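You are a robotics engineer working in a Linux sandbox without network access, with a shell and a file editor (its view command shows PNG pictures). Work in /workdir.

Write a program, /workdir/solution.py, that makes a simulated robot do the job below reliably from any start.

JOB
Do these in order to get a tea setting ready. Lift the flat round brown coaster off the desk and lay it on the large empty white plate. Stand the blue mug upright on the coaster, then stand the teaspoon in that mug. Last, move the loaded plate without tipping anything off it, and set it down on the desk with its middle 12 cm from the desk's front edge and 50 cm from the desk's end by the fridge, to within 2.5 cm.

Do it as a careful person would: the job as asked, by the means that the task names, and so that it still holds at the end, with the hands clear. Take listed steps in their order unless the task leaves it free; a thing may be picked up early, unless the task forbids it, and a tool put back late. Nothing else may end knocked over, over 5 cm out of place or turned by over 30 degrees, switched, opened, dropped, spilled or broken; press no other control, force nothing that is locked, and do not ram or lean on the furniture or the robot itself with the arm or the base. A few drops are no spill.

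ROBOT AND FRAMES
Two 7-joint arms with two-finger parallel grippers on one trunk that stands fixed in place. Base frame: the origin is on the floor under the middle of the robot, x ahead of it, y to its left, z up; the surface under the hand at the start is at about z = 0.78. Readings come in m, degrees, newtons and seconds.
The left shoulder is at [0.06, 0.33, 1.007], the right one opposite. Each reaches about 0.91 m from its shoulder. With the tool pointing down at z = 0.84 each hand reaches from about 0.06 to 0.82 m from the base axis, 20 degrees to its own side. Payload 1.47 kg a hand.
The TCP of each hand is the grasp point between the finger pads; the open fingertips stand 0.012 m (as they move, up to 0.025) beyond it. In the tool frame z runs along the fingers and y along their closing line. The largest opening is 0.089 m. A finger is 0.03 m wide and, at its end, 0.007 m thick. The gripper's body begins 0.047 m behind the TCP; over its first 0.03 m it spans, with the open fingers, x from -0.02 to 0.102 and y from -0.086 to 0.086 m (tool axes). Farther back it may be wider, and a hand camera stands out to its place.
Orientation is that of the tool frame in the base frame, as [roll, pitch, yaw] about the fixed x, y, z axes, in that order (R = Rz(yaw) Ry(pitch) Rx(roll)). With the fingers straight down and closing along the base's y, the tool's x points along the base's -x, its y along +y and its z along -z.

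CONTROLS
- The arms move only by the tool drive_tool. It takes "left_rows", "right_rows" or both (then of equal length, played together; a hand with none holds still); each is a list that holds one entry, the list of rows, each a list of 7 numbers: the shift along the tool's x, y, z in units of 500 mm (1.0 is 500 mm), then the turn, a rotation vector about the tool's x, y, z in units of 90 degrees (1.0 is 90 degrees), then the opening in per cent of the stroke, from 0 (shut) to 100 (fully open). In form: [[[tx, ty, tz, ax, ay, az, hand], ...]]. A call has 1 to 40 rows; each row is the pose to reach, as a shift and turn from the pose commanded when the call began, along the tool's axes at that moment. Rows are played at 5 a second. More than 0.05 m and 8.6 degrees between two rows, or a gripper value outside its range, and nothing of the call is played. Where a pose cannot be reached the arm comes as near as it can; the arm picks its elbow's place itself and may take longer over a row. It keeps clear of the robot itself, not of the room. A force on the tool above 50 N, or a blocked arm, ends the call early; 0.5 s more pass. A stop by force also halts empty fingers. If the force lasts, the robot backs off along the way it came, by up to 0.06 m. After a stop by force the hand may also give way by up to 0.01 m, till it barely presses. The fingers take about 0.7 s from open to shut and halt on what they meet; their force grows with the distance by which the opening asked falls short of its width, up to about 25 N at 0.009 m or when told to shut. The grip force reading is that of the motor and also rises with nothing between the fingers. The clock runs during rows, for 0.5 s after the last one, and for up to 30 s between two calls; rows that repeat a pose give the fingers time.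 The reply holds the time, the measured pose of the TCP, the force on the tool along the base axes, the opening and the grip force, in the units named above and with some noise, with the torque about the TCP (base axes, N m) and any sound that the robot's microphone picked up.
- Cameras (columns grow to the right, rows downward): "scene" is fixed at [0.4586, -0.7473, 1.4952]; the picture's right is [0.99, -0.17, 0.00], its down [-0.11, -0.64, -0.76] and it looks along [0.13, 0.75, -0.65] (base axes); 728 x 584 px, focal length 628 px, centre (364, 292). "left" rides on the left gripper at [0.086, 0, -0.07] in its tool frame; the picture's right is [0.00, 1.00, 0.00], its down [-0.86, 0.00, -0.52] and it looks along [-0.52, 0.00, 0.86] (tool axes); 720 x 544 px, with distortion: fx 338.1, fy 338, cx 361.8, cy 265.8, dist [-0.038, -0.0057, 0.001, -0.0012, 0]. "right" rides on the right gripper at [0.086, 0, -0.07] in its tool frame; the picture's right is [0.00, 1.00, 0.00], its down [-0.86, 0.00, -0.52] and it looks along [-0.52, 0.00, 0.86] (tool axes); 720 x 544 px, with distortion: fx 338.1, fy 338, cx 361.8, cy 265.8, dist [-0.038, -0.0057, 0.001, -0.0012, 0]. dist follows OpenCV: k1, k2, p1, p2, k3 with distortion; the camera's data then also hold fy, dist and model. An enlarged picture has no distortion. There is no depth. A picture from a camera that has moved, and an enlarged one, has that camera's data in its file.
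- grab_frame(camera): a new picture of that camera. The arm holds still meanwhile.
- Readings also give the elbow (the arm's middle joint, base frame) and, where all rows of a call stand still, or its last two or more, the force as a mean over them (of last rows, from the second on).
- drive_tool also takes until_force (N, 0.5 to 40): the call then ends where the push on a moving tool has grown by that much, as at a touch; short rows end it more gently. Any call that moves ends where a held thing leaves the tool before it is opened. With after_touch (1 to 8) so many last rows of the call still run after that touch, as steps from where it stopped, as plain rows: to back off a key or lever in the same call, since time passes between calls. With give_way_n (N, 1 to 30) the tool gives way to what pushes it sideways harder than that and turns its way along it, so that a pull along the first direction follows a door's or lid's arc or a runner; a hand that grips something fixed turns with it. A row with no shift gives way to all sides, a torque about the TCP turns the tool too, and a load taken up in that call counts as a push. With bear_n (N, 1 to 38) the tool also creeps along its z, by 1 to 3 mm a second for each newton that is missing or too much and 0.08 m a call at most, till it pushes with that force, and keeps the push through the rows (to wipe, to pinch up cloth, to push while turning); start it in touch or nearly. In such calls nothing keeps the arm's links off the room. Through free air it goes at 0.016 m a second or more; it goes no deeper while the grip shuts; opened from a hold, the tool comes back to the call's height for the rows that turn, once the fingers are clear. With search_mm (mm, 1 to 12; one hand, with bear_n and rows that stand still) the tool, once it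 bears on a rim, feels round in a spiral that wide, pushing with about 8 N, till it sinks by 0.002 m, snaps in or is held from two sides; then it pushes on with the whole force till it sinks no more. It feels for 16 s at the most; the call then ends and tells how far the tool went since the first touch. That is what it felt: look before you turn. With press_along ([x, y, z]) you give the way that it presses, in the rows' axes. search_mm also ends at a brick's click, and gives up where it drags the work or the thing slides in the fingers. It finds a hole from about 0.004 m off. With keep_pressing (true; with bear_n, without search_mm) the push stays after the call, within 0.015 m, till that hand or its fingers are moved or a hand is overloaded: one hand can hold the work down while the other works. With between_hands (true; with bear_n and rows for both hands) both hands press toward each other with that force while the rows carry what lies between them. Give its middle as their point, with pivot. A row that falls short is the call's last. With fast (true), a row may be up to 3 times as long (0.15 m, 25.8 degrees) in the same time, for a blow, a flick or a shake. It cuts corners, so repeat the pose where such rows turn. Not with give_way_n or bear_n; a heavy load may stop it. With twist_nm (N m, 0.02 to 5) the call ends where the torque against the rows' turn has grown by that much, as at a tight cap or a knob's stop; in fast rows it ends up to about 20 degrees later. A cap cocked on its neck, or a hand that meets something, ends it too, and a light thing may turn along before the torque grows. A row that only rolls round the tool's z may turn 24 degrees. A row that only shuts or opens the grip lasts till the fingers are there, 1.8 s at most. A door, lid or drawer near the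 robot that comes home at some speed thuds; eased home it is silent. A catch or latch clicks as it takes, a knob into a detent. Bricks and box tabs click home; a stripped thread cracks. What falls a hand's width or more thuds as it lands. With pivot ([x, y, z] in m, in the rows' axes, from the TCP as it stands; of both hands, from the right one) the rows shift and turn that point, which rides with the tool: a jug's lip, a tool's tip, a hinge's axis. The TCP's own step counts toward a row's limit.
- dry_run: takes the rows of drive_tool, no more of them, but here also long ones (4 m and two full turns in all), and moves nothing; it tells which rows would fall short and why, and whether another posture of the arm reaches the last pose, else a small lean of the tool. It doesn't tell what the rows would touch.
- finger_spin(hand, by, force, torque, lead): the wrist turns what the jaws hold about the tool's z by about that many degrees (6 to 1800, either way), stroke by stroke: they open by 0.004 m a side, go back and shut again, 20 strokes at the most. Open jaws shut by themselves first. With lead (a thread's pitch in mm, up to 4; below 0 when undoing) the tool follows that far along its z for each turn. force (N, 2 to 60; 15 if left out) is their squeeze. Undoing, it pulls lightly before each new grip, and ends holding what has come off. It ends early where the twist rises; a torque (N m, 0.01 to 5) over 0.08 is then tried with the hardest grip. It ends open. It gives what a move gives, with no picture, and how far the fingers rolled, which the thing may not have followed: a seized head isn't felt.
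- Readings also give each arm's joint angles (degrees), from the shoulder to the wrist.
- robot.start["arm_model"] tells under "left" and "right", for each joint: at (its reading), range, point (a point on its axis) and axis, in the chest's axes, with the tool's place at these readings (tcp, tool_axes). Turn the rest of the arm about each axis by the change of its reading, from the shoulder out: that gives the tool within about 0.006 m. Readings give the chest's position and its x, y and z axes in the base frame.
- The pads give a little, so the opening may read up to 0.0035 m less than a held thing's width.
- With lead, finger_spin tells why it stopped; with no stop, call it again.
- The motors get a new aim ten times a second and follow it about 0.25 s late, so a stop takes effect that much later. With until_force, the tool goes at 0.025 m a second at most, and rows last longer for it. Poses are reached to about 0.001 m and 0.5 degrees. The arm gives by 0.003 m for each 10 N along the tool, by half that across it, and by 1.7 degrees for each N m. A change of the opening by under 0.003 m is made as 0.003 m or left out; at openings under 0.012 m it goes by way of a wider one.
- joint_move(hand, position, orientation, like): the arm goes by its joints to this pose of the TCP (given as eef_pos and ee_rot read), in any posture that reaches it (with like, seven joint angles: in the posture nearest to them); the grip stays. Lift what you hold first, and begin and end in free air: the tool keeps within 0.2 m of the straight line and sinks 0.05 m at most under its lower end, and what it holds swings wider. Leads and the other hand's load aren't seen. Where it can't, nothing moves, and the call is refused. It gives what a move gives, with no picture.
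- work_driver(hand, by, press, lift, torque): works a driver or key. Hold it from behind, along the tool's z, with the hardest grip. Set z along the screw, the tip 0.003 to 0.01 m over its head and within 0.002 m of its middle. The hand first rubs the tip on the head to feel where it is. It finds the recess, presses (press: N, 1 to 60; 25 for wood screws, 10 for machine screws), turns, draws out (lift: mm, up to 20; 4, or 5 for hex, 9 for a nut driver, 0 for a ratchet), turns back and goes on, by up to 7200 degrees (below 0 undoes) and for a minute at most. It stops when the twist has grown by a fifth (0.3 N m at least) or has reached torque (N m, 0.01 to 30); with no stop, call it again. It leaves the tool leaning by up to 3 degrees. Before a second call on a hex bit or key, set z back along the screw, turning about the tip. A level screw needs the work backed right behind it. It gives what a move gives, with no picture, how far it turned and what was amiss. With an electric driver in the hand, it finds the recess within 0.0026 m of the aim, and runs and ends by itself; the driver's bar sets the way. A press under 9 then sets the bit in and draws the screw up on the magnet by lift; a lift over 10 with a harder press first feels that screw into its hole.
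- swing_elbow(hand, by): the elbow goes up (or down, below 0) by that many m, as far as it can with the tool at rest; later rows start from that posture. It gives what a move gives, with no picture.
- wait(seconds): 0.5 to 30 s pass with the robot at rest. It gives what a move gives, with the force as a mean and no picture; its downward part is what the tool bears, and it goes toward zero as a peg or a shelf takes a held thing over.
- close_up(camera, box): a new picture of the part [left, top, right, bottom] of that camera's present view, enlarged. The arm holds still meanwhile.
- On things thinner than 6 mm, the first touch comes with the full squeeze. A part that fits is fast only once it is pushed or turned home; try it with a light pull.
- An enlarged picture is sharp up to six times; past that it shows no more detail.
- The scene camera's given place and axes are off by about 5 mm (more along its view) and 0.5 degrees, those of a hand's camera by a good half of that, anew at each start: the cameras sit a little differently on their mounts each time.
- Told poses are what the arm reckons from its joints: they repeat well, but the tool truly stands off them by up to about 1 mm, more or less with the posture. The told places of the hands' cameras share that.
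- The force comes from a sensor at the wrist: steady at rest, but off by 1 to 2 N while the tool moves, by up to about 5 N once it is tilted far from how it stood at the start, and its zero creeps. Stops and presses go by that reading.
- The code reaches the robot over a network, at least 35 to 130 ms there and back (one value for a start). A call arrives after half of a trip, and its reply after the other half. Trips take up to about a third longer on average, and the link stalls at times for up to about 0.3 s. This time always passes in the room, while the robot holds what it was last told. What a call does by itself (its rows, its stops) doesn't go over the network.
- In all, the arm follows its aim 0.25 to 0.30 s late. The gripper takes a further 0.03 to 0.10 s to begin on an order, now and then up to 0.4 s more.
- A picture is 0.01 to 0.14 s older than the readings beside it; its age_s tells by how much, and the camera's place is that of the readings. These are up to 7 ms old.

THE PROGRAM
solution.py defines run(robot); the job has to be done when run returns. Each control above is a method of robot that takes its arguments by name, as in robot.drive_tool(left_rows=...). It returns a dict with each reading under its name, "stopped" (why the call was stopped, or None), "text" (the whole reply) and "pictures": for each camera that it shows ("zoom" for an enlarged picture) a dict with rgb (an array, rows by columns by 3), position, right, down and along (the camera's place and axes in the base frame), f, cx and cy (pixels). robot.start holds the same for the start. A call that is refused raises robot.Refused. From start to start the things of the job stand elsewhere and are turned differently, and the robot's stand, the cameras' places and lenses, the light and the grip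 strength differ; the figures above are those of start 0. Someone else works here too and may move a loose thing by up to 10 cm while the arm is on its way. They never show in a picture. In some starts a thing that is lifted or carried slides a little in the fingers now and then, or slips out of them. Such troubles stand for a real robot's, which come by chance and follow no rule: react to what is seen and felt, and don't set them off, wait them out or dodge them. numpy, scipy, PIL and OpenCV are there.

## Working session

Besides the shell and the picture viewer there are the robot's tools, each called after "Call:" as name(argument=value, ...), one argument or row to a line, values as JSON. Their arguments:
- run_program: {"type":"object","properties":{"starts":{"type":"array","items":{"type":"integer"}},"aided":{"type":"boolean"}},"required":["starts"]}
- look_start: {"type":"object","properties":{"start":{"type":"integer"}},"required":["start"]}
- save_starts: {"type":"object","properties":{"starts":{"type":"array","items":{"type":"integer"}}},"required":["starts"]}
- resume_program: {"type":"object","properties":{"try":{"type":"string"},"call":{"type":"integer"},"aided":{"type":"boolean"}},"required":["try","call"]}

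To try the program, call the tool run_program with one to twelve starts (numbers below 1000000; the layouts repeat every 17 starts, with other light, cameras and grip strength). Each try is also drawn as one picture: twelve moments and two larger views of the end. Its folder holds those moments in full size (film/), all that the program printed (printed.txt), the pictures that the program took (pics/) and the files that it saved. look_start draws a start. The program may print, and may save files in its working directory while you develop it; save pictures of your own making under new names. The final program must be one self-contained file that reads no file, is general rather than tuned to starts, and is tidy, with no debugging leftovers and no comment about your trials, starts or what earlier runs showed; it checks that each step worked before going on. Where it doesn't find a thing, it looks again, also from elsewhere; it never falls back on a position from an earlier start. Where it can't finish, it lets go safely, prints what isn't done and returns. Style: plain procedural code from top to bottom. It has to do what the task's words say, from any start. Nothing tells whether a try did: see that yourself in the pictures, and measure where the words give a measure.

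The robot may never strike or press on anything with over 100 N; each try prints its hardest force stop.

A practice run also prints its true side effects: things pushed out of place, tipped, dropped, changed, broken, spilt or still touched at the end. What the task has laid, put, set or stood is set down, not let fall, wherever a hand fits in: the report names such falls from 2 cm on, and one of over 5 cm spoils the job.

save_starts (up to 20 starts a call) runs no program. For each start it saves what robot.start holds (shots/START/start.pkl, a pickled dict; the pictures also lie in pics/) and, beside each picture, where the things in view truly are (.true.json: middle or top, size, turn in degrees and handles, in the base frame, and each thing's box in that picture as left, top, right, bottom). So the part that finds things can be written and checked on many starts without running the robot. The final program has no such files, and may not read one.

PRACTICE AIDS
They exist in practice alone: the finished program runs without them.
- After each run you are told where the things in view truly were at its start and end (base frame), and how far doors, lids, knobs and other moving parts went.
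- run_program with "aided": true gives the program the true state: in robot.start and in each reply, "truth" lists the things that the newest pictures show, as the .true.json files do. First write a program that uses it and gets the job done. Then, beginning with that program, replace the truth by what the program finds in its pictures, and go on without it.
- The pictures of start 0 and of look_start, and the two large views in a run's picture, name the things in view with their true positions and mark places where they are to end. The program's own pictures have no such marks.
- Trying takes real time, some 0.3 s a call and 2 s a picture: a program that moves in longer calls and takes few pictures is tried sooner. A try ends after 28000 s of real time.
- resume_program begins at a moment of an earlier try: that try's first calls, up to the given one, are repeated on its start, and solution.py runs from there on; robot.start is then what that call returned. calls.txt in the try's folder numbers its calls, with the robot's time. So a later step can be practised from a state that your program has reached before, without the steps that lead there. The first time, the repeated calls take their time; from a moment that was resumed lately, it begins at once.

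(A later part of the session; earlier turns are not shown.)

```bash
cd /workdir && sed -n 400,900p solution.py
```

```text
        seen *= seen_earlier * (1 - cv2.dilate(glints(earlier[..., 0], step)[0], np.ones((3, 3))))
        foreign = glints((colour - earlier)[..., 0], step)[0] * seen
        odd = foreign + 0.3 * (1 - seen)
    x, y = offsets(SPOON_L / 2 + 0.03, step)
    wanted, hits = within(points, area), []
    for yaw in yaws:
        c, s, _ = heading(yaw)
        u, v = c * x + s * y, c * y - s * x
        bowl, handle = spoon_shape(u, v)
        border = np.any(spoon_shape(u, v, 0.02), 0) & ~np.any(spoon_shape(u, v, 0.005), 0)
        ends = (np.abs(v) < 0.006) & (np.abs(np.abs(u) - SPOON_L / 2 - 0.017) < 0.011)
        score = (np.sqrt((spread(odd, bowl / bowl.sum()) * spread(odd, handle / handle.sum())).clip(0))
                 - spread(foreign, border / border.sum() + 0.4 * ends / ends.sum()))
        hits.append(dict(peak(points, score * wanted), yaw=float(yaw)))
    return max(hits, key=lambda hit: hit["score"])


def find_edge(pic, start, outward, length, span):
    """The straight edge of the desk that is met going from start toward the bearing outward.

    The edge is followed over span to either side. It gives a point on it, its outward bearing and a score.
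    """
    step, best = 0.002, {"score": -1.0}
    out, side = np.meshgrid(np.arange(0, length, step), np.arange(-span, span, 2 * step), indexing="ij")
    for yaw in outward + np.arange(-15, 15.1, 0.5):
        points = at(start, 0) + out[..., None] * heading(yaw) + side[..., None] * heading(yaw + 90)
        colour, seen = sample(pic, points)
        colour = cv2.blur(colour, (3, 1))
        inner, outer = colour[:-3], colour[3:]
        desk = ramp(-np.abs(inner[..., 1:]).sum(-1), -0.25, -0.12) * ramp(inner[..., 0], -1.0, -0.6)
        change = np.maximum(inner[..., 0] - outer[..., 0], 1.5 * np.abs(inner - outer)[..., 1:].sum(-1))
        both = seen[:-3] * seen[3:]
        count = np.maximum(both.sum(1), 0.4 * both.shape[1])
        score = (desk * change / (change + 0.15) * both).sum(1) / count
        row = int(np.argmax(score))
        if score[row] > best["score"]:
            best = {"at": at(start, 0) + heading(yaw) * (row + 1.5) * step, "yaw": yaw, "score": float(score[row])}
    return best


def map_clutter(pics):
    """Heights, cell by cell, of what all pictures agree on: blue things, dark flat things and dark red bottles."""
    def agreed(test, height):
        points = grid(WORK_AREA, 0.01, height)
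        colour, seen = map(np.array, zip(*(sample(pic, points) for pic in pics)))
        return (test(colour) | (seen == 0)).all(0) & (seen.sum(0) >= 2) & on_desk(points, 0.02)

    def widened(mask, cells):
        solid = cv2.erode(mask.astype(np.uint8), np.ones((2, 2), np.uint8))
        return cv2.dilate(solid, cv2.getStructuringElement(cv2.MORPH_ELLIPSE, (2 * cells + 1,) * 2))

    layers = [agreed(lambda c: blueness(c) > 0.25, h) * (h + 0.005) for h in np.arange(0.005, 0.06, 0.01)]
    dark = agreed(lambda c: (c[..., 0] < -0.45) & (c[..., 1] < 0.05), 0.003)
    plum = np.any([agreed(lambda c: (c[..., 0] < -0.35) & (c[..., 1] > 0.045 - c[..., 2].clip(None, 0)), h)
                   for h in (0.005, 0.02, 0.035, 0.06)], 0)
    return np.max([*layers, 0.012 * widened(dark, 1), 0.22 * widened(plum, 2)], 0)


# ---------------------------------------------------------------- moving

def call(control, **arguments):
    reply = getattr(S["robot"], control)(**arguments)
    if "left_eef_pos" in reply:
        S["readings"] = reply
    return reply


def gap(a, b):
    """Distance and angle between two poses."""
    return np.linalg.norm(a[0] - b[0]), np.degrees(Rotation.from_matrix(a[1].T @ b[1]).magnitude())


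def blend(a, b, s):
    rotation = Rotation.from_matrix(a[1].T @ b[1]).as_rotvec()
    return a[0] + s * (b[0] - a[0]), a[1] @ Rotation.from_rotvec(s * rotation).as_matrix()


def play(steps, openings, **options):
    """Play up to 40 steps {hand: pose} as one call and keep track of the commanded poses.

    Gives the reason why the hands did not arrive, or None.
    """
    rows = {}
    for hand in steps[0]:
        p0, R0 = S["aim"][hand]
        rows[hand + "_rows"] = [[
            [*(R0.T @ (step[hand][0] - p0) / 0.5).tolist(),
             *(Rotation.from_matrix(R0.T @ step[hand][1]).as_rotvec(degrees=True) / 90).tolist(),
             float(np.clip(100 * opening[hand] / STROKE, 0, 100))] for step, opening in zip(steps, openings)]]
    try:
        trouble = stopped = call("drive_tool", **rows, **options)["stopped"]
    except S["robot"].Refused:
        return "refused"
    for hand in steps[0]:
        now, aim = pose(hand), steps[-1][hand]
        if stopped:
            line = [S["aim"][hand]] + [step[hand] for step in steps]
            line = [blend(a, b, s) for a, b in zip(line, line[1:]) for s in np.linspace(0, 1, 11)]
            aim = min(line, key=lambda q: np.dot(gap(q, now), (1, 0.0005)))
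        off, angle = gap(aim, now)
        if off > 0.007 or angle > 3:
            aim, trouble = now, trouble or "fell short"
        S["aim"][hand], S["opening"][hand] = aim, openings[-1][hand]
    return trouble


def glide(path, speed=0.2, spin=35.0, opening=None, rest=0, **options):
    """Follow path(s) -> {hand: pose} from s = 0 to 1, easing in and out; the grip may change on the way."""
    probe = [path(s) for s in np.linspace(0, 1, 6)]
    seconds = max(np.max(np.sum([gap(a[hand], b[hand]) for a, b in zip(probe, probe[1:])], 0) / (speed, spin))
                  for hand in probe[0])
    count = int(np.ceil(max(1.0, 5 * 1.3 * seconds)))
    ramp_up = np.minimum(1, np.minimum(np.arange(count) + 1, count - np.arange(count)) / (1 + 0.2 * count))
    steps = [path(s) for s in [*(np.cumsum(ramp_up) / ramp_up.sum()), *[1.0] * rest]]
    openings = [{hand: S["opening"][hand] if opening is None else opening for hand in probe[0]}] * len(steps)
    for first in range(0, len(steps), 40):
        trouble = play(steps[first:first + 40], openings[first:first + 40], **options)
        if trouble:
            return trouble
    return None


def move(goals, **options):
    """Go straight to {hand: pose}."""
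    start = dict(S["aim"])
    return glide(lambda s: {hand: blend(start[hand], goal, s) for hand, goal in goals.items()}, **options)


def shifted(poses, by):
    return {hand: (p + by, R) for hand, (p, R) in poses.items()}


def shift(hands, by, **options):
    return move(shifted({hand: S["aim"][hand] for hand in hands}, np.asarray(by, float)), **options)


def grip(hands, opening):
    return shift(hands, np.zeros(3), opening=opening, rest=2)


def creep(goals, force=5.0, **options):
    """Go slowly to {hand: pose}; a touch on the way ends it."""
    return move(goals, speed=0.025, until_force=force, **options)


def feel_down(hands, distance, force=3.0):
    """Go down slowly until something is touched, and tell whether it was."""
    return bool(shift(hands, -UP * distance, speed=0.018, until_force=force))


def holds(hand):
    """Whether the shut fingers have something between them."""
    return S["opening"][hand] == 0 and reading(hand, "opening") > 0.0015


def within_reach(hand, p, R):
    """The pose drawn back toward the shoulder as far as a stretched arm needs."""
    return p + heading(bearing(shoulder(hand) - p)) * max(0, 0.02 - spare_reach(hand, p, R)), R


def high_above(hand, p, R):
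    """The pose above this one that is clear of everything on the desk."""
    return within_reach(hand, at(p, max(CLEAR, p[2] - S["desk"])), R)


def rise(hands):
    for _ in range(3):
        low = [hand for hand in hands if S["aim"][hand][0][2] < S["desk"] + CLEAR - 0.015]
        if not low:
            return
        move({hand: high_above(hand, *S["aim"][hand]) for hand in low}, speed=0.15)
    raise GiveUp("a hand does not come free")


def swing(hand, p, R):
    """Go to a pose high over the desk by the joints, or by rows where the joints find no way."""
    try:
        stopped = call("joint_move", hand=hand, position=p.tolist(), like=posture(hand, p, R).tolist(),
                       orientation=Rotation.from_matrix(R).as_euler("xyz", degrees=True).tolist())["stopped"]
    except S["robot"].Refused:
        return move({hand: (p, R)})
    S["aim"][hand] = pose(hand) if stopped else (p, R)
    return stopped


def travel(goals, opening):
    """Bring the empty hands from above to {hand: pose} at HOVER or higher, or as near as they reach.

    Gives the trouble, or None.
    """
    rise(goals)
    order = list(goals)
    if len(order) == 2 and goals["right"][0][1] < S["aim"]["right"][0][1]:
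        order.reverse()
    for hand in order:
        swing(hand, *high_above(hand, *goals[hand]))
    return move({hand: within_reach(hand, *goals[hand]) for hand in goals}, speed=0.15, opening=opening, rest=1)


# ---------------------------------------------------------------- looking

# Places from which a parked hand's camera sees the desk: ahead, to its own side, tilt, and lean toward the middle.
LOOKOUTS = ((0.42, 0.38, 40, 18), (0.55, 0.25, 45, 0), (0.42, 0.36, 22, 0), (0.58, 0.40, 20, 10))

# For each thing its finder, and the score that is needed in a wide search and in a narrow one.
FINDERS = {"coaster": (find_coaster, 0.5, 0.4), "plate": (find_plate, 0.4, 0.3), "mug": (find_mug, 0.3, 0.52),
           "mug's wall": (find_wall, 0.4, 0.4), "teaspoon": (find_spoon, 0.63, 0.58),
           "fallen teaspoon": (find_spoon, 0.57, 0.57), "teaspoon at hand": (find_spoon, 0.42, 0.42)}


def park(hands, lookout=LOOKOUTS[0]):
    ahead, aside, tilt, lean = lookout
    goals = {hand: (at((ahead, aside * side_of(hand)), 0.34), turn(heading(0), -side_of(hand) * lean) @ tilted(0, tilt))
             for hand in hands}
    goals = {hand: goal for hand, goal in goals.items() if np.dot(gap(goal, S["aim"][hand]), (1, 0.002)) > 0.01}
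    if goals:
        travel(goals, STROKE)


def look(*cameras):
    return [develop(call("grab_frame", camera=camera)["pictures"][camera], camera) for camera in cameras]


def survey(lookout=LOOKOUTS[0]):
    park(HANDS, lookout)
    S["views"] = look("left", "right", "scene")
    S["clutter"] = map_clutter(S["views"])


def spot(name, pics, near=None, reach=0.05, **options):
    """Where the pictures show that thing, within reach of near or anywhere on the desk; None if nowhere."""
    finder, in_passing, up_close = FINDERS[name]
    area = WORK_AREA if near is None else (near[0] - reach, near[0] + reach, near[1] - reach, near[1] + reach)
    step, needed = (0.0025, in_passing) if area[1] - area[0] > 0.15 else (0.0012, up_close)
    hits = [dict(finder(pic, area, step, **options), camera=pic["position"]) for pic in pics]
    hits = [hit for hit in hits if hit["score"] > needed]
    if not hits:
        return None
    hits = max(([hit for hit in hits if apart(hit["at"], one["at"]) < 0.04] for one in hits),
               key=lambda agreeing: sum(hit["score"] ** 2 for hit in agreeing))
    weights = [hit["score"] ** 2 / (0.05 + np.linalg.norm(hit["camera"] - hit["at"]) ** 2) ** 2 for hit in hits]
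    return dict(hits[np.argmax(weights)], at=np.average([hit["at"] for hit in hits], 0, weights))


def search(name, **options):
    """Find a thing in the last survey, else from the other lookouts; round about its last place, if it has one."""
    for lookout in (None, *LOOKOUTS[1:]):
        if lookout:
            survey(lookout)
        found = spot(name, S["views"], S["last"].get(name), 0.15 if name == "plate" else 0.35, **options)
        if found:
            found = spot(name, S["views"], found["at"], 0.04, **options) or found
            S["last"][name] = found["at"]
            return found
    raise GiveUp("the " + name + " is not to be seen")


def nearer_hand(place):
    return min(HANDS, key=lambda hand: apart(place, shoulder(hand)))


def look_down(place):
    """A picture from straight above that place, made of two, with the fingers open and shut, to hide little."""
    hand = nearer_hand(place)
    yaw = bearing(place - shoulder(hand))
    travel({hand: (at(place, CLEAR) - 0.038 * heading(yaw), tilted(yaw, 31))}, STROKE)
    pic, = look(hand)
    grip([hand], 0)
    shut, = look(hand)
    colour = np.where(pic["free"][..., None], pic["colour"], shut["colour"])
    return [dict(pic, colour=colour, free=pic["free"] | shut["free"])]


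def drift(name, hand, before, **options):
    """How far a thing has moved since the parked hand's camera saw it at before; None if it is not seen."""
    now = before and spot(name, look(hand), before["at"], 0.12 if name == "plate" else 0.05, **options)
    return now["at"] - before["at"] if now else None


def measure_desk():
    """Find the desk's front edge and its end by the fridge, and from them the plate's goal."""
    for lookout in ((0.42, 0.36, 25, 0), (0.48, 0.45, 15, 0), (0.54, 0.30, 30, -10)):
        park(["left"], lookout)
        pic, = look("left")
        front = find_edge(pic, (0.6, 0.2), 180, 0.4, 0.3)
        end = find_edge(pic, front["at"] - 0.27 * heading(front["yaw"]), front["yaw"] - 90, 0.7, 0.17)
        if min(front["score"], end["score"]) > 0.3 and abs(wrap(front["yaw"] - end["yaw"] - 90)) < 4:
            break
    else:
        raise GiveUp("the desk's edges are not to be seen")
    S["inward"], S["along"] = -heading(front["yaw"]), heading(front["yaw"] + 90)
    S["corner"] = front["at"] + S["along"] * ((end["at"] - front["at"]) @ S["along"]) - EDGE_ROUNDING * S["inward"]
    S["goal"] = S["corner"] + FROM_FRONT * S["inward"] + FROM_END * S["along"]


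# ---------------------------------------------------------------- choosing how to take hold

# Strain and crowding beyond this call for moving a thing to a better place first.
TOO_AWKWARD = 3.0


def strain(poses):
    """Cost of poses: 0 with the arms half bent, 1 at full stretch or folded up, and steeply more beyond."""
    cost = 0.0
    for hand, (p, R) in poses.items():
        spare = spare_reach(hand, p, R)
        cost += max(0, 1 - spare / 0.05) ** 2 + 400 * max(0, 0.005 - spare) + max(0, spare - 0.38) / 0.08
    return cost


def skin(poses, opening):
    """Points all over the hands and wrists, a little outside them."""
    half, tip = opening / 2, tip_length(opening)
    rings = [(tip, 0.015, half + 0.007), (-0.01, 0.016, half + 0.016), (-0.04, 0.016, half + 0.04),
             (-0.07, 0.03, 0.055), (-0.1, 0.05, 0.05), (-0.13, 0.045, 0.045), (-0.17, 0.045, 0.045),
             (-0.21, 0.05, 0.05), (-0.25, 0.05, 0.05)]
    points = [((x + 0.01) * np.cos(a), (y + 0.01) * np.sin(a), z)
              for z, x, y in rings for a in np.radians(np.arange(0, 360, 30))]
    points += [(x, y, z) for x in (0.07, 0.115) for y in (-0.028, 0.028) for z in (-0.04, -0.075, -0.11)]
    return np.vstack([p + np.array(points) @ R.T for p, R in poses.values()])


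def crowding(points, posts=()):
    """How many points lie in the clutter or in a post (place, radius, height)."""
    height = points[:, 2] - S["desk"]
    cells = np.rint((points[:, :2] - WORK_AREA[::2]) / 0.01).astype(int).clip(0, np.array(S["clutter"].shape) - 1)
    inside = np.maximum(height, 0) < S["clutter"][tuple(cells.T)]
    for place, radius, top in posts:
        inside |= (np.hypot(*(points - place).T[:2]) < radius) & (height < top)
    return int(inside.sum())


def handle_bearing(top, pics):
    """Which way the handle of the mug with its mouth at top points."""
    base = top[2] - S["desk"] - MUG_H
    mouths = [spot("mug", [pic], top, 0.025, base=base) for pic in pics]
    return 5.0 * np.argmax(sum(handle_votes(pic, mouth["at"]) for pic, mouth in zip(pics, mouths) if mouth))


def mug_posts(top):
    height = top[2] - S["desk"] + 0.005
    return [(top, MUG_R + 0.005, height), (top + 0.058 * heading(handle_bearing(top, S["views"])), 0.022, height)]


# ---------------------------------------------------------------- drawing a thing along under a fingertip

def slide(name, place, lead, way, posts):
    """Press the shut fingertips on the thing at place, lead away from its middle, and draw it along by way."""
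    hand, tip = nearer_hand(place), np.array([-FINGER_W / 2, 0, tip_length(0)])

    def cost(R):
        poses = [{hand: (at(there + lead, 0.006) - R @ tip, R)} for there in (place, place + way)]
        return sum(strain(p) + crowding(skin(p, 0), posts) for p in poses)

    R = min((tilted(bearing(place - shoulder(hand)) + off, tilt)
             for tilt in (15, 30, 45, 55) for off in (0, -30, 30, -60, 60)), key=cost)
    park([other(hand)])
    if travel({hand: (at(place + lead, HOVER) - R @ tip, R)}, STROKE):
        return
    seen = {"at": place} if name == "teaspoon" else spot(name, look(hand), place)
    speed, force = (0.015, 4) if name == "teaspoon" else (0.03, 6)
    grip([hand], 0)
    if seen and not creep({hand: (at(seen["at"] + lead, 0.035) - R @ tip, R)}) and feel_down([hand], 0.042):
        shift([hand], way + 0.006 * unit(way), speed=speed, bear_n=force, press_along=(-R[2]).tolist())
        S["last"][name] = place + way


# ---------------------------------------------------------------- both hands round a flat thing

def new_hold(name, place, radius, lean, opening, **more):
    """Both hands leaning away from place, the ends of their lower pads at radius from it and height over the desk.

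    Their cameras face yaw; splay moves both round toward the robot, pitch tips the far side up, and left and
    right are what each hand felt the desk's height to be off by.
    """
    return {"name": name, "place": at(place, 0), "height": 0.0, "radius": radius, "lean": lean, "opening": opening,
            "yaw": 0.0, "splay": 0.0, "pitch": 0.0, "left": 0.0, "right": 0.0, **more}


def pair(hold, **changes):
    h = {**hold, **changes}
    poses, tip = {}, turn(heading(h["yaw"] + 90), -h["pitch"])
    for hand in HANDS:
        side = side_of(hand)
        facing = h["yaw"] + side * h["splay"]
        R = turn(heading(facing), -side * h["lean"]) @ tilted(facing, 0)
        p = h["radius"] * heading(facing + side * 90) - R @ (0, -side * h["opening"] / 2, tip_length(h["opening"]))
        poses[hand] = (at(h["place"], h["height"] + h[hand]) + tip @ p, tip @ R)
    return poses


def best_hold(choices, cost):
    """The cheapest hold that leaves the arms' rolling joints room to either side."""
    ranked = sorted(choices, key=cost)
    for hold in ranked[:20]:
        if all(np.abs(posture(hand, p, R)[[2, 4, 6]]).max() < 130 for hand, (p, R) in pair(hold).items()):
            return hold
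    return ranked[0]


def steer(hold, changes, **options):
    """Change a hold smoothly, and note in it how far that went. Gives the trouble, or None."""
    def between(s):
        return {key: hold[key] + s * (value - hold[key]) for key, value in changes.items()}

    trouble = glide(lambda s: pair(hold, **between(s)), **options)
    hold.update(min(map(between, np.linspace(1, 0, 101 if trouble else 1)),
                    key=lambda part: gap(pair(hold, **part)["left"], S["aim"]["left"])[0]))
    return trouble


def locate(hold):
    """Where both hands see what they reach round. From low down they only see that the plate's mug has stayed put."""
    pics = look(*HANDS)
    if hold["name"] == "plate" and hold["height"] < HOVER:
        mug = hold["place"] + hold["load"]
        seen = spot("mug's wall", pics, mug, base=MUG_BASE)
        return hold["place"] if seen and apart(seen["at"], mug) < 0.02 else None
    seen = spot(hold["name"], pics, hold["place"])
    return seen and seen["at"]


def settle_pair(hold):
    """Bring both open hands down beside a thing until each feels the desk; False if the thing is not there."""
    hold["height"] = HOVER
    if travel(pair(hold), hold["opening"]):
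        return False
    for height, tolerance in ((0.045, 0.02), (0.016, 0.014)):
        place = locate(hold)
        if place is None or apart(place, hold["place"]) > tolerance:
            return False
        hold.update(place=at(place, 0), height=height)
        if creep(pair(hold), 6):
            return False
    for hand in HANDS:
        if not feel_down([hand], 0.022):
            return False
        hold[hand] = S["aim"][hand][0][2] - pair(hold, height=0.0)[hand][0][2]
    hold["height"] = 0.0
    place = locate(hold)
    return abs(hold["left"] - hold["right"]) < 0.005 and place is not None and apart(place, hold["place"]) < 0.008


def squeeze(hold):
    """The force with which the hands press toward each other, but for the sensors' zero."""
    return float((reading("left", "ft_force") - reading("right", "ft_force")) @ heading(hold["yaw"] + 90)) / 2


def weight(hands):
    return -sum(reading(hand, "ft_force")[2] for hand in hands)


# ---------------------------------------------------------------- the coaster

COASTER_LEAN, COASTER_OPENING, COASTER_SQUEEZE = 28.0, 0.025, 6.0


def awkwardness(hold, posts):
    poses = pair(hold)
    return strain(poses) + crowding(skin(poses, hold["opening"]), posts)


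def choose_coaster_hold(place, support, posts, wish=0.0):
    """The hold with which both hands best reach round a coaster there; over the plate they may pitch to reach."""
    height, pitches = (0.015, range(0, 21, 4)) if support == "plate" else (0.0, [0])
    choices = (new_hold("coaster", place, COASTER_R + 0.016, COASTER_LEAN, COASTER_OPENING,
                        height=height, yaw=yaw, pitch=pitch) for yaw in range(-60, 61, 5) for pitch in pitches)
    return best_hold(choices, lambda h: awkwardness(h, posts) + h["pitch"] / 12 + abs(h["yaw"] - wish) / 100)


def choose_way_to_room(place, radius, support, posts):
    """A short and free way to a place where both hands have room for the coaster."""
    outline = np.array([(radius + 0.005) * heading(a) for a in range(0, 360, 15)])

    def cost(way):
        swept = np.vstack([at(place + s * way, 0.004) + outline for s in (0.25, 0.5, 0.75, 1)])
        return (awkwardness(choose_coaster_hold(place + way, support, posts), posts) + crowding(swept, posts)
                + np.sum(~on_desk(swept, 0.01)) + 10 * np.linalg.norm(way))

    return min((far * heading(a) for far in (0.05, 0.1) for a in range(0, 360, 30)), key=cost)


def squeeze_coaster(hold):
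    """Bring the lowered hands together until they press on the coaster, and tell whether they do."""
    hold["slack"], radius = squeeze(hold), COASTER_R - 0.004
    for _ in range(3):
        steer(hold, {"radius": radius}, speed=0.02, rest=2)
        missing = COASTER_SQUEEZE - (squeeze(hold) - hold["slack"])
        if missing < 1.5:
            return True
        radius -= min(0.003, missing / 1300)
    return False


def lower_coaster(hold):
    steer(hold, {"height": -0.002}, speed=0.018, until_force=3)


def carry_coaster(hold, plate, posts):
    """Lift the squeezed coaster and lower it onto the middle of the plate, and tell whether it rests there."""
    for _ in range(5):
```

```bash
cd /workdir && sed -n 900,1392p solution.py
```

```text
    for _ in range(5):
        if hold["height"] < CARRY and steer(hold, {"height": CARRY}, speed=0.04, rest=2):
            return False
        end = choose_coaster_hold(plate, "plate", posts, hold["yaw"])
        way = [pair(hold, place=hold["place"] + s * (plate - hold["place"]),
                    yaw=hold["yaw"] + s * (end["yaw"] - hold["yaw"])) for s in np.linspace(0.1, 0.9, 9)]
        over = {key: end[key] for key in ("place", "yaw", "pitch")}
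        low = {"height": CARRY + COASTER_R * np.sin(np.radians(end["pitch"])) / 2}
        blocked = any(crowding(skin(poses, COASTER_OPENING), posts) for poses in way)
        for changes in [{"height": HOVER}, over, low] if blocked else [{**over, **low}]:
            if squeeze(hold) - hold["slack"] < 1.5 or steer(hold, changes, speed=0.1, spin=20, rest=2):
                return False
        seen = spot("plate", look(*HANDS), plate, 0.12)
        if seen is None or apart(seen["at"], plate) < 0.004:
            lower_coaster(hold)
            seen = spot("plate", look(*HANDS), plate, 0.12)
            if seen is None or apart(seen["at"], plate) < 0.012:
                return True
        plate = S["last"]["plate"] = seen["at"]
    return False


def lay_coaster():
    tried = []
    for attempt in range(ATTEMPTS):
        plate, coaster = search("plate")["at"], search("coaster")["at"]
        if apart(coaster, plate) < 0.013 + 0.002 * attempt:
            return
        mug = mug_posts(search("mug")["at"])
        around = mug + [(plate, PLATE_R, PLATE_H)]
        hold = choose_coaster_hold(coaster, "desk", around)
        misses = sum(apart(coaster, place) < 0.015 for place in tried)
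        tried.append(coaster)
        if apart(coaster, plate) < PLATE_R:
            slide("coaster", coaster, 0, at(plate, 0) - at(coaster, 0), mug)
        elif awkwardness(hold, around) + misses > TOO_AWKWARD:
            slide("coaster", coaster, 0, choose_way_to_room(coaster, COASTER_R, "desk", around), around)
        elif awkwardness(choose_coaster_hold(plate, "plate", mug), mug) > TOO_AWKWARD:
            way = choose_way_to_room(plate, PLATE_R, "plate", mug + [(coaster, 0.07, 0.006)])
            slide("plate", plate, 0.06 * unit(way), way, mug)
        elif settle_pair(hold):
            if squeeze_coaster(hold) and not carry_coaster(hold, plate, mug):
                lower_coaster(hold)
            steer(hold, {"radius": hold["radius"] + 0.012, "height": hold["height"] + 0.003}, speed=0.02)
            S["last"]["coaster"] = hold["place"]
        survey()
    raise GiveUp("the coaster would not go onto the plate")


# ---------------------------------------------------------------- the mug

MUG_OPENING, MUG_OVER_RIM, MUG_WELL_OVER_RIM = 0.036, 0.046, 0.066


def mug_hand(top, yaw, tilt, side, short=0.0):
    """Tool pose that pinches the mug's wall at its left (side 1) or right, as deep as its round mouth allows."""
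    sin, cos = np.sin(np.radians(tilt)), np.cos(np.radians(tilt))
    chord = 0.041
    sunk = min(0.032, (chord - FINGER_W * cos) / sin if chord * cos > FINGER_W else chord * sin)
    corner = top + side * 0.033 * heading(yaw + 90) + (sunk * sin - chord / 2 - short) * heading(yaw) - UP * sunk * cos
    R = tilted(yaw, tilt)
    return corner - R @ (-FINGER_W / 2, 0, tip_length(0.01)), R


def choose_mug_hold(top, handle, target, hands=HANDS):
    """The hand, bearing, tilt, side and shortfall that reach both the mug and the target and keep off the handle."""
    def cost(choice):
        hand, yaw, tilt, side, short = choice
        there = bearing(target - shoulder(hand))
        return (strain({hand: mug_hand(top + UP * 0.02, yaw, tilt, side, short)})
                + strain({hand: mug_hand(at(target, MUG_H + CARRY), there, tilt, side)})
                + max(0, 75 - abs(wrap(yaw + side * 90 - handle))) / 8 + tilt / 80 + short * 40
                + abs(wrap(yaw - bearing(top - shoulder(hand)))) / 100 + apart(top, shoulder(hand)))

    return min(((hand, bearing(top - shoulder(hand)) + off, tilt, side, short) for hand in hands
                for off in (-30, -15, 0, 15, 30) for tilt in (20, 35, 50, 60) for side in (1, -1)
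                for short in (0.0, 0.009)), key=cost)


def choose_mug_turn(hand, foot, handle, target):
    """The turn on the way that leaves the handle pointing ahead or back, clear of where the plate will be held."""
    R = S["aim"][hand][1]
    straight = wrap(bearing(target - shoulder(hand)) - bearing(R[:, 1]) - 90)

    def cost(angle):
        turned = turn(UP, angle) @ R
        return (strain({hand: (at(target, CARRY) - turned @ foot, turned)}) + abs(angle - straight) / 100
                + 3 * max(0, abs(heading(handle + angle)[1]) - 0.6))

    return min(straight + np.arange(-45, 46, 5), key=cost)


def take_mug(hand, top, handle, target):
    """Pinch the mug's wall and lift it.

    Gives its foot in the tool frame, the opening of the pinch and the handle's bearing, or None.
    """
    base = top[2] - S["desk"] - MUG_H
    _, yaw, tilt, side, short = choose_mug_hold(top, handle, target, [hand])
    p, R = mug_hand(top, yaw, max(tilt, 45), 0)
    if travel({hand: (p - 0.11 * heading(yaw) + UP * 0.1, R)}, MUG_OPENING):
        return None
    for height, tolerance in ((0.05, 0.025), (0.033, 0.012), (0.0, 0.01)):
        pics = look(hand)
        seen = spot("mug", pics, top, base=base)
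        if seen is None or apart(seen["at"], top) > tolerance:
            return None
        top = seen["at"]
        if height == 0.05:
            handle = handle_bearing(top, pics + S["views"])
            _, yaw, tilt, side, short = choose_mug_hold(top, handle, target, [hand])
        p, R = mug_hand(top, yaw, tilt, side, short)
        empty = weight([hand])
        if height == 0.05:
            move({hand: (p + UP * height, R)}, speed=0.12, rest=1)
        else:
            creep({hand: (p + UP * height, R)}, 3)
        if gap(pose(hand), (p + UP * height, R))[0] > 0.006:
            return None
    seen = spot("mug", look(hand, other(hand)), top, base=base)
    if seen is None or apart(seen["at"], top) > 0.012:
        return None
    grip([hand], 0)
    width = reading(hand, "opening")
    trouble = shift([hand], UP * (CARRY - base) - 0.008 * heading(yaw), speed=0.04, rest=3)
    if trouble or not holds(hand) or weight([hand]) - empty < 1.2:
        return None
    return R.T @ (top - UP * MUG_H - short * heading(yaw) - p), width, handle


def carry_mug(hand, foot, width, handle, target):
    """Carry the lifted mug low up to the plate, and on to over the coaster unless it has slid in the fingers.

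    A mug that hangs too low would shove the plate. So at first it only just crosses the rim, and it goes on
    higher unless both it and the plate are seen where they should be.
    """
    p, lifted = S["aim"][hand]
    place, angle = p + lifted @ foot, choose_mug_turn(hand, foot, handle, target)
    watched = spot("plate", look(other(hand)), target, 0.12)
    whole_way, at_rim = apart(place, target), PLATE_R + MUG_R
    middle, height, in_place, plate_stayed = target, MUG_OVER_RIM, True, True
    for short in (at_rim + 0.03, at_rim - 0.02, 0, 0, 0):
        far = apart(place, middle)
        slid = not in_place or abs(reading(hand, "opening") - width) > 0.0025
        if not holds(hand) or far < 0.004 or (slid and far > at_rim):
            return
        if (slid or not plate_stayed) and height < MUG_WELL_OVER_RIM:
            shift([hand], UP * (MUG_WELL_OVER_RIM - height), speed=0.06)
            height = MUG_WELL_OVER_RIM
        place = middle + min(1, short / far) * (place - middle)
        R = turn(UP, angle * max(0, 1 - short / whole_way)) @ lifted
        if move({hand: (at(place, height) - R @ foot, R)}, speed=0.12, spin=25, rest=1):
            return
        in_place = spot("mug", look(hand), place, 0.03, base=height) is not None
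        moved = drift("plate", other(hand), watched)
        plate_stayed = moved is not None and apart(target + moved, middle) < 0.008
        if moved is not None and not plate_stayed:
            middle = target + moved


def let_go(hand, opening):
    """Lower what the hand may still hold until it rests, and open."""
    if holds(hand):
        feel_down([hand], min(0.15, S["aim"][hand][0][2] - at((0, 0), 0.022)[2]), 3.5)
    grip([hand], opening)


def find_standing_mug(plate):
    """The middle of the mug's mouth, on the desk or on the plate."""
    top = search("mug")["at"]
    if apart(top, plate) < PLATE_R:
        top = (spot("mug", S["views"], top, 0.04, base=MUG_BASE) or {"at": top + UP * MUG_BASE})["at"]
    return top


def inspect_setting():
    """Seen from above: the plate's middle, the mug's mouth, and whether the teaspoon is in it."""
    for _ in range(2):
        plate = search("plate")["at"]
        pics = S["from above"] = look_down(plate)
        below, mouth = spot("plate", pics, plate), spot("mug", pics, plate, base=MUG_BASE)
        if below and mouth:
            return below["at"], mouth["at"], streak_in_mug(pics[0], mouth["at"]) > 0.135
        survey()
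    raise GiveUp("the mug is not to be seen on the plate")


def stand_mug():
    off_middle = np.zeros(3)
    for _ in range(ATTEMPTS):
        plate = search("plate")["at"]
        top = find_standing_mug(plate)
        if apart(top, plate) < 0.05:
            below, mouth, _ = inspect_setting()
            if apart(mouth, below + off_middle) < 0.014:
                return
        elif apart(top, plate) > PLATE_R:
            coaster = spot("coaster", S["views"], plate, 0.035, base=PLATE_FLOOR)
            off_middle = coaster["at"] - plate if coaster else off_middle
        target = plate + off_middle
        handle = handle_bearing(top, S["views"])
        hand = choose_mug_hold(top, handle, target)[0]
        park([other(hand)])
        taken = take_mug(hand, top, handle, target)
        if taken:
            carry_mug(hand, *taken, target)
            S["last"]["mug"] = S["aim"][hand][0]
        let_go(hand, MUG_OPENING)
        survey()
    raise GiveUp("the mug would not go onto the coaster")


# ---------------------------------------------------------------- the teaspoon

SPOON_OPENING, SPOON_GRIP, SPOON_TILT = 0.02, 0.045, 75.0
BOWL_TIP = np.array([SPOON_GRIP - SPOON_L, 0, tip_length(0.005) - 0.009])


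def spoon_hand(spoon, height):
    """Tool pose with the fingertips that high over the desk on both sides of the handle, the camera over its end."""
    place = spoon["at"] - (SPOON_L / 2 - SPOON_GRIP) * heading(spoon["yaw"])
    return at(place, height + tip_length(SPOON_OPENING)), tilted(spoon["yaw"] + 180, 0)


def bowl_hand(x, y, height, yaw, tilt):
    """Tool pose with the held teaspoon's tip that high: level it lies across (x, y), upright it points at it."""
    R = tilted(yaw, tilt)
    return at((x, y), height) - SPOON_L / 2 * (1 - tilt / SPOON_TILT) * heading(yaw) - R @ BOWL_TIP, R


def take_spoon(hand, spoon):
    """Pinch the teaspoon by its handle and lift it, and tell whether it is held."""
    if travel({hand: spoon_hand(spoon, HOVER)}, 0.06):
        return False
    for height, tolerance, opening in ((0.05, 0.025, 0.06), (0.012, 0.01, 0.045)):
        yaws = spoon["yaw"] + np.r_[-12:12.1:2, 174:187:4]
        seen = spot("teaspoon at hand", look(hand), spoon["at"], 0.035, yaws=yaws)
        if seen is None or apart(seen["at"], spoon["at"]) > tolerance or abs(wrap(seen["yaw"] - spoon["yaw"])) > 90:
            return False
        spoon = seen
        if creep({hand: spoon_hand(spoon, height)}, opening=opening):
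            return False
    grip([hand], SPOON_OPENING)
    if not feel_down([hand], 0.02, 2.0) or pose(hand)[0][2] > spoon_hand(spoon, 0.005)[0][2]:
        return False
    grip([hand], 0)
    return not shift([hand], UP * 0.03, speed=0.04, rest=1) and holds(hand)


def choose_spoon_way(hand, top):
    """Stations (x, y, height, yaw, tilt) to a free place, round and upright there, and on to above the mug."""
    p, R = S["aim"][hand]
    unwound = bearing(p - shoulder(hand)) + side_of(hand) * reading(hand, "joint angles")[6]
    facing = unwound + wrap(bearing(R[:, 0]) - unwound)
    here = p + R @ BOWL_TIP + SPOON_L / 2 * heading(facing)
    straight, high = bearing(top - shoulder(hand)), MUG_BASE + MUG_H + 0.025
    yaw = min(straight - side_of(hand) * np.arange(30, 71, 5),
              key=lambda a: strain({hand: bowl_hand(*top[:2], 0.03, a, SPOON_TILT)}) + abs(abs(a - straight) - 50) / 60)
    posts = [(top, PLATE_R + 0.01, PLATE_H + 0.02), (top, HANDLE_R + 0.01, high)]
    ring = np.array([r * heading(a) + UP * h for a in range(0, 360, 20) for r, h in ((0.085, 0.025), (0.14, 0.09))])

    def cost(place):
        poses = [{hand: bowl_hand(*place[:2], CARRY, yaw, tilt)} for tilt in (0, 40, SPOON_TILT)]
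        swept = np.vstack([place + ring, [at(here + s * (place - here), 0.025) for s in np.linspace(0, 1, 10)]])
        return (sum(strain(p) + crowding(skin(p, 0.005), posts) for p in poses) + crowding(swept, posts)
                + 20 * max(0, 0.16 - (place - S["corner"]) @ S["inward"]) + apart(place, here) + 2 * apart(place, top))

    place = min(grid((0.42, 0.7, -0.5, 0.4), 0.03, 0).reshape(-1, 3), key=cost)
    beside, aim = top + 0.12 * unit(place - at(top, 0)), top - 0.004 * heading(yaw)
    return np.array([(*here[:2], CARRY, facing, 0), (*place[:2], CARRY, facing, 0), (*place[:2], CARRY, yaw, 0),
                     (*place[:2], CARRY, yaw, SPOON_TILT), (*beside[:2], high, yaw, SPOON_TILT),
                     (*aim[:2], high, yaw, SPOON_TILT)])


def go_between(hand, a, b):
    return glide(lambda s: {hand: bowl_hand(*(a + s * (b - a)))}, speed=0.12, spin=30)


def insert_spoon(hand, top):
    """Turn the lifted teaspoon upright low over the desk and stand it in the mug, or else lay it down again."""
    way = choose_spoon_way(hand, top)
    watched, reached = spot("mug", look(other(hand)), top, base=MUG_BASE), 0
    while reached < len(way) - 1 and not go_between(hand, way[reached], way[reached + 1]):
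        reached += 1
    if reached == len(way) - 1 and holds(hand):
        moved, yaw = drift("mug", other(hand), watched, base=MUG_BASE), way[-1][3]
        if not watched or (moved is not None and np.linalg.norm(moved) < 0.012):
            floor = bowl_hand(*(top - 0.014 * heading(yaw))[:2], MUG_BASE - 0.01, yaw, SPOON_TILT)
            touched = creep({hand: floor}, 2.5)
            if touched and holds(hand) and pose(hand)[0][2] < floor[0][2] + 0.045:
                shift([hand], UP * 0.002, opening=0.025, rest=2)
                shift([hand], UP * 0.02 - 0.07 * floor[1][:, 2], speed=0.06)
                return
    S["last"]["teaspoon"] = S["aim"][hand][0]
    if holds(hand):
        move({hand: bowl_hand(*way[reached])}, speed=0.05)
        while reached > 2 and not go_between(hand, way[reached], way[reached - 1]):
            reached -= 1


def choose_spoon_shift(spoon, held, plate):
    """A short way for the point held, never nearer to the plate, to where the usual hold fits the teaspoon."""
    room = np.array([r * heading(a) for a in range(0, 360, 20) for r in (0.04, 0.08, 0.12)])
    keep_off = [(plate, min(apart(held, plate), 0.15), MUG_H)]

    def cost(way):
        there = at(spoon["at"] + way, 0.004)
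        swept = at(held, 0.004) + np.outer(np.linspace(0.1, 1, 10), way)
        return (crowding(there + room, [(plate, PLATE_R + 0.04, MUG_H)]) + np.sum(~on_desk(there + room, -0.02))
                + 5 * crowding(swept, keep_off) + 10 * np.linalg.norm(way)
                + strain({nearer_hand(there): spoon_hand(dict(spoon, at=there), HOVER)}))

    return min((far * heading(a) for far in (0.08, 0.12, 0.16, 0.2) for a in range(0, 360, 15)), key=cost)


def lift_spoon_off(spoon, plate, posts):
    """Pinch a teaspoon that lies across the plate's rim and lay it on the open desk; False if no pinch held."""
    hand = nearer_hand(spoon["at"])

    def pinch(along, camera_side, height):
        place = spoon["at"] + along * heading(spoon["yaw"])
        return {hand: (at(place, height + tip_length(0.03)), tilted(spoon["yaw"] + camera_side, 0))}

    def hindrance(choice):
        return crowding(skin(pinch(*choice, PLATE_H / 2), 0.02), posts) + strain(pinch(*choice, HOVER))

    def cost(choice):
        out = apart(pinch(*choice, 0)[hand][0], plate)
        below_rim = choice[0] > -0.025 and PLATE_R - 0.005 < out < PLATE_R + 0.03
        return hindrance(choice) + 3 * below_rim - 50 * min(out, 0.15)

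    choice = min(((along, side) for along in np.arange(-0.056, 0.013, 0.004) for side in (0, 180)), key=cost)
    if hindrance(choice) > 1.5:
        return False
    held = pinch(*choice, 0)[hand][0]
    way, off_rim = choose_spoon_shift(spoon, held, plate), 0.02 * heading(bearing(held - plate))
    park([other(hand)])
    if travel(pinch(*choice, HOVER), 0.03) or creep(pinch(*choice, 0.04)) or not feel_down([hand], 0.045, 2.0):
        return False
    grip([hand], 0)
    if not holds(hand):
        return False
    if not creep(shifted({hand: S["aim"][hand]}, 0.022 * UP + off_rim)):
        shift([hand], way - off_rim, speed=0.05)
    S["last"]["teaspoon"] = S["aim"][hand][0]
    let_go(hand, 0.025)
    return True


def clear_spoon(spoon, plate, posts):
    """Bring a teaspoon that the usual hold does not fit or reach out onto the open desk."""
    lead = 0.05 * heading(spoon["yaw"])
    across_rim = abs((spoon["at"] - plate) @ heading(spoon["yaw"] + 90)) < PLATE_R - 0.02
    if across_rim and lift_spoon_off(spoon, plate, posts):
        return
    if apart(spoon["at"] - lead, plate) > apart(spoon["at"] + lead, plate) + 0.03:
        lead = -lead
    way = choose_spoon_shift(spoon, spoon["at"] + lead, plate)
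    rim = [(plate, PLATE_R, PLATE_H)] if apart(spoon["at"] + lead, plate) > PLATE_R else []
    slide("teaspoon", spoon["at"], lead, way, posts + rim)


def find_fallen_spoon(plate, before):
    """The teaspoon on or against the plate, by comparing the views from above now and before; else None."""
    moved = at(plate, 0) - at(before["plate"], 0)
    if np.linalg.norm(moved) > 0.003:
        before = dict(before, position=before["position"] + moved)
    spoon = spot("fallen teaspoon", S["from above"], plate, 0.2, base=0.008, before=before)
    if spoon is None:
        return None
    nearest = min(apart(spoon["at"] + s * SPOON_L * heading(spoon["yaw"]), plate) for s in np.linspace(-0.5, 0.5, 9))
    return spoon if nearest < PLATE_R + 0.02 else None


def stand_spoon():
    before, misses = None, 0
    for _ in range(2 * ATTEMPTS):
        plate, top, filled = inspect_setting()
        if filled:
            return
        fallen = before and find_fallen_spoon(plate, before)
        if not fallen:
            before = dict(S["from above"][0], plate=plate)
        spoon, mug = fallen or search("teaspoon"), mug_posts(top)
        hand = nearer_hand(spoon["at"])
        cramped = crowding(skin({hand: spoon_hand(spoon, 0)}, 0.045), mug + [(plate, PLATE_R, PLATE_H)])
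        if fallen or cramped + strain({hand: spoon_hand(spoon, HOVER)}) + 1.5 * misses > TOO_AWKWARD:
            clear_spoon(spoon, plate, mug)
            misses = 0
        else:
            park([other(hand)])
            if take_spoon(hand, spoon):
                insert_spoon(hand, top)
            else:
                misses += 1
            let_go(hand, 0.025)
        survey()
    raise GiveUp("the teaspoon would not go into the mug")


# ---------------------------------------------------------------- the loaded plate

PLATE_LEAN, PLATE_OPENING, PLATE_GRIP_R, PLATE_LIFT = 55.0, 0.027, 0.085, 0.02


def choose_plate_hold(plate, top):
    """The hold that reaches the plate's rim with the fingers clear of the mug's handle; the mug is no clutter here."""
    S["clutter"] *= np.linalg.norm(grid(WORK_AREA, 0.01, 0) - at(plate, 0), axis=-1) > PLATE_R
    handle = mug_posts(top)[1:]

    def cost(hold):
        outer, inner = pair(hold), pair(hold, radius=PLATE_GRIP_R)
        points = np.vstack([skin(outer, PLATE_OPENING), skin(inner, PLATE_OPENING)])
        return strain(outer) + crowding(points, handle) / 3 + hold["splay"] / 20 + abs(hold["yaw"]) / 80

    choices = (new_hold("plate", plate, PLATE_R + 0.016, PLATE_LEAN, PLATE_OPENING, height=0.006, yaw=yaw, splay=splay,
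                        load=top - plate) for yaw in range(-40, 41, 5) for splay in range(0, 31, 5))
    return best_hold(choices, cost)


def carry_plate(hold):
    """Slide the lowered hands onto the rim, pinch it, and carry the plate just over the desk to its goal."""
    steer(hold, {"height": 0.001}, speed=0.02, rest=2)
    empty = weight(HANDS)
    if steer(hold, {"radius": PLATE_GRIP_R}, speed=0.02, until_force=15):
        return
    for opening in (0.018, 0.009):
        steer(hold, {"opening": opening}, opening=opening, speed=0.02)
    grip(HANDS, 0)
    if not all(map(holds, HANDS)) or steer(hold, {"height": PLATE_LIFT}, speed=0.025, rest=3):
        return
    if not all(map(holds, HANDS)) or weight(HANDS) - empty < 2.5:
        return
    taken = dict(hold)
    if steer(hold, {"place": S["goal"], "yaw": 0.0}, speed=0.08, spin=15, rest=2) == "fell short":
        steer(hold, {key: (taken[key] + hold[key]) / 2 for key in ("place", "yaw")}, speed=0.08, spin=15, rest=2)


def set_plate_down(hold):
    if hold["height"] > 0.002:
        steer(hold, {"height": 0.001}, speed=0.018, until_force=10, rest=1)
    for opening in (0.009, 0.018, PLATE_OPENING):
        steer(hold, {"opening": opening}, opening=opening, speed=0.02)
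    steer(hold, {"radius": PLATE_R + 0.02}, speed=0.03)


def move_plate():
    for _ in range(ATTEMPTS):
        plate, top, _ = inspect_setting()
        if apart(plate, S["goal"]) < 0.012:
            return
        hold = choose_plate_hold(plate, top)
        if settle_pair(hold):
            carry_plate(hold)
            set_plate_down(hold)
            S["last"].update(plate=hold["place"], mug=hold["place"])
        survey()
    raise GiveUp("the plate would not go to its place")


# ---------------------------------------------------------------- the job

def check_setting():
    plate, top, filled = inspect_setting()
    if apart(top, plate) > 0.035 or not filled:
        raise GiveUp("the mug or the teaspoon has shifted on the way")


def run(robot):
    S.clear()
    S.update({"robot": robot, "readings": robot.start, "desk": DESK_HEIGHT, "desk colour": {}, "last": {}})
    S["aim"] = {hand: pose(hand) for hand in HANDS}
    S["opening"] = {hand: STROKE for hand in HANDS}
    load_arms(robot.start)
    for camera, pic in robot.start["pictures"].items():
        develop(pic, camera)
    to_do = {"coaster on the plate": lay_coaster, "mug on the coaster": stand_mug, "teaspoon in the mug": stand_spoon,
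             "plate at its place": move_plate, "setting whole at the end": check_setting}
    try:
        measure_desk()
        survey()
        for step in list(to_do):
            to_do[step]()
            del to_do[step]
        print("The tea setting is ready.")
    except (GiveUp, robot.Refused) as reason:
        for hand in filter(holds, HANDS):
            let_go(hand, MUG_OPENING)
        print("Not done: %s (%s)." % (", ".join(to_do), reason))
    try:
        park(HANDS)
    except GiveUp as reason:
        print("Not done: hands away from the desk (%s)." % reason)
```

```bash
cd /workdir && ls runs/048_start5001; head -30 runs/048_start5001/calls.txt | cut -c1-200; for d in runs/048_*; do echo $d; awk '{print $0}' $d/calls.txt | sed -E 's/.*(drive_tool|grab_frame|joint_move).*/\1/' | sed 's/drive_tool/d/;s/grab_frame/g/;s/joint_move/J/' | tr -d '\n'; echo; done
```

```text
calls.txt
film
film.png
pics
printed.txt
solution.py
1 3.4 s joint_move
2 4.4 s drive_tool
3 4.5 s grab_frame
4 8.0 s joint_move
5 9.4 s joint_move
6 10.4 s drive_tool
7 10.4 s grab_frame
8 10.5 s grab_frame
9 10.6 s grab_frame
10 13.8 s joint_move
11 15.8 s joint_move
12 17.6 s drive_tool
13 17.7 s grab_frame
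14 17.8 s grab_frame
15 22.7 s drive_tool
16 22.8 s grab_frame
17 22.9 s grab_frame
18 25.1 s drive_tool
19 27.1 s drive_tool
20 29.0 s drive_tool
21 29.1 s grab_frame
22 29.2 s grab_frame
23 31.7 s drive_tool
24 33.9 s drive_tool
25 38.7 s drive_tool
26 38.8 s grab_frame
27 38.9 s grab_frame
28 42.0 s drive_tool
29 42.1 s grab_frame
30 42.2 s grab_frame
runs/048_start5000
JdgJJdgggJJdggdggdddggdJJdgggJJdggdggdddggdddggdggddJJdgggJdgdgdgdggddgdggdggdggdddJdgggJdgdgJdgdgJdJdgdgdddddgddddddgdddddJdgggJdgdgJdgdgJJdggdggdddggdddddddddddddJJdgggJdgdgJdgdgJd
runs/048_start5001
JdgJJdgggJJdggdggdddggdddggdggddJJdgggJdgdgdgdggddgdggdggdggdddJdgggJdgdgJdgdgJdgdgdddddgddddddJdgggJdgdgJdgdgdddddgdddddgdddddJdgggJdgdgJdgdgJJdggdggdddggdddddddddddddJJdgggJdgdgJdgdgJd
runs/048_start5002
JdgJJdgggJJdggdggdJJdgggJJdggdggdddggddddddggdggdggddJJdgggJdgdgdgdggddgdggdggdggdddJdgggJdgdgJdgdgJdgdgdddddgdddddgdddddJdgggJdgdgJdgdgJJdggdggdddggdddddddddddddJJdgggJdgdgJdgdgJd
runs/048_start5003
JdgJJdgggJJdggdggdddggddddggdggdggddJJdgggJdgdgdgdggddgdggdggdggdddJdgggJdgdgJdgdgJdgdgdddddgddddddgdddddJdgggJdgdgJdgdgJJdggdggdddggdddddddddddddJJdgggJdgdgJdgdgJd
runs/048_start5004
JdgJJdgggJJdggdggdJJdgggJJdggdggdddggddddggdggddJJdgggJdgdgdgdggddgdggdggdggdddJdgggJdgdgJdgdgJdgdgdddddgdddddgdddddJdgggJdgdgJdgdgJJdggdggdddggdddddddddddddJJdgggJdgdgJdgdgJd
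runs/048_start5005
JdgJJdgggJJdggdggdddggddddggdggdggddJJdgggJdgdgdgdggddgdggdggdggdddJdgggJdgdgJdgdgJdgdgdddddgdddJdgggJdgdgJdgdgdddddgddddddgdddddJdgggJdgdgJdgdgJJdggdggdddggdddddddddddddJJdgggJdgdgJdgdgJd
runs/048_start5006
JdgJJdgggJJdggdggdddggdJJdgggJJdggdggdddggddddggdggddJJdgggJdgdgdgdggddgdggdggdggdddJdgggJdgdgJdgdgJdgdgdddddgdddddgdddddJdgggJdgdgJdgdgJJdggdggdddggdddddddddddddJJdgggJdgdgJdgdgJd
runs/048_start5007
JdgJJdgggJJdggdggdddggddddddggdggddJJdgggJdgdgdgdggddgdggdggdggdddJdgggJdgdgJdgdgJdgdgddJdgggJdgdgJdgdgdddddgdddddgdddddJdgggJdgdgJdgdgJJdggdggdddggdddddddddddddJJdgggJdgdgJdgdgJd
runs/048_start5008
JdgJJdgggJJdggdggdddggdJJdgggJJdggdggdddggdddggdggddJJdgggJdgdgdgdggddgdggdggdggdddJdgggJdgdgJdgdgJdgdgdddddgddddddgdddddJdgggJdgdgJdgdgJJdggdggdddggdddddddddddddJJdgggJdgdgJdgdgJd
runs/048_start5009
JdgJJdgggJJdggdggdJJdgggJJdggdggdddggddddggdggddJJdgggJdgdgdgdggddgdggdggdggdddJdgggJdgdgJdgdgJdJdgdgdddddgdddddgdddddJdgggJdgdgJdgdgJJdggdggdddggdddddddddddddJJdgggJdgdgJdgdgJd
runs/048_start5010
JdgJJdgggJJdggdggdddggdddggdggddJJdgggJdgdgdgdggddgdggdggdggdddJdgggJdgdgJdgdgJdgdgdddddgdddddgdddddJdgggJdgdgJdgdgJJdggdggdddggdddddddddddddJJdgggJdgdgJdgdgJd
runs/048_start5011
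JdgJJdgggJJdggdggdJJdgggJJdggdggdddggdddddggdggdggddJJdgggJdgdgdgdggddgdggdggdggdddJdgggJdgdgJdgdgJdgdgdddddgdddddgdddddJdgggJdgdgJdgdgJJdggdggdddggdddddddddddddJJdgggJdgdgJdgdgJd
```

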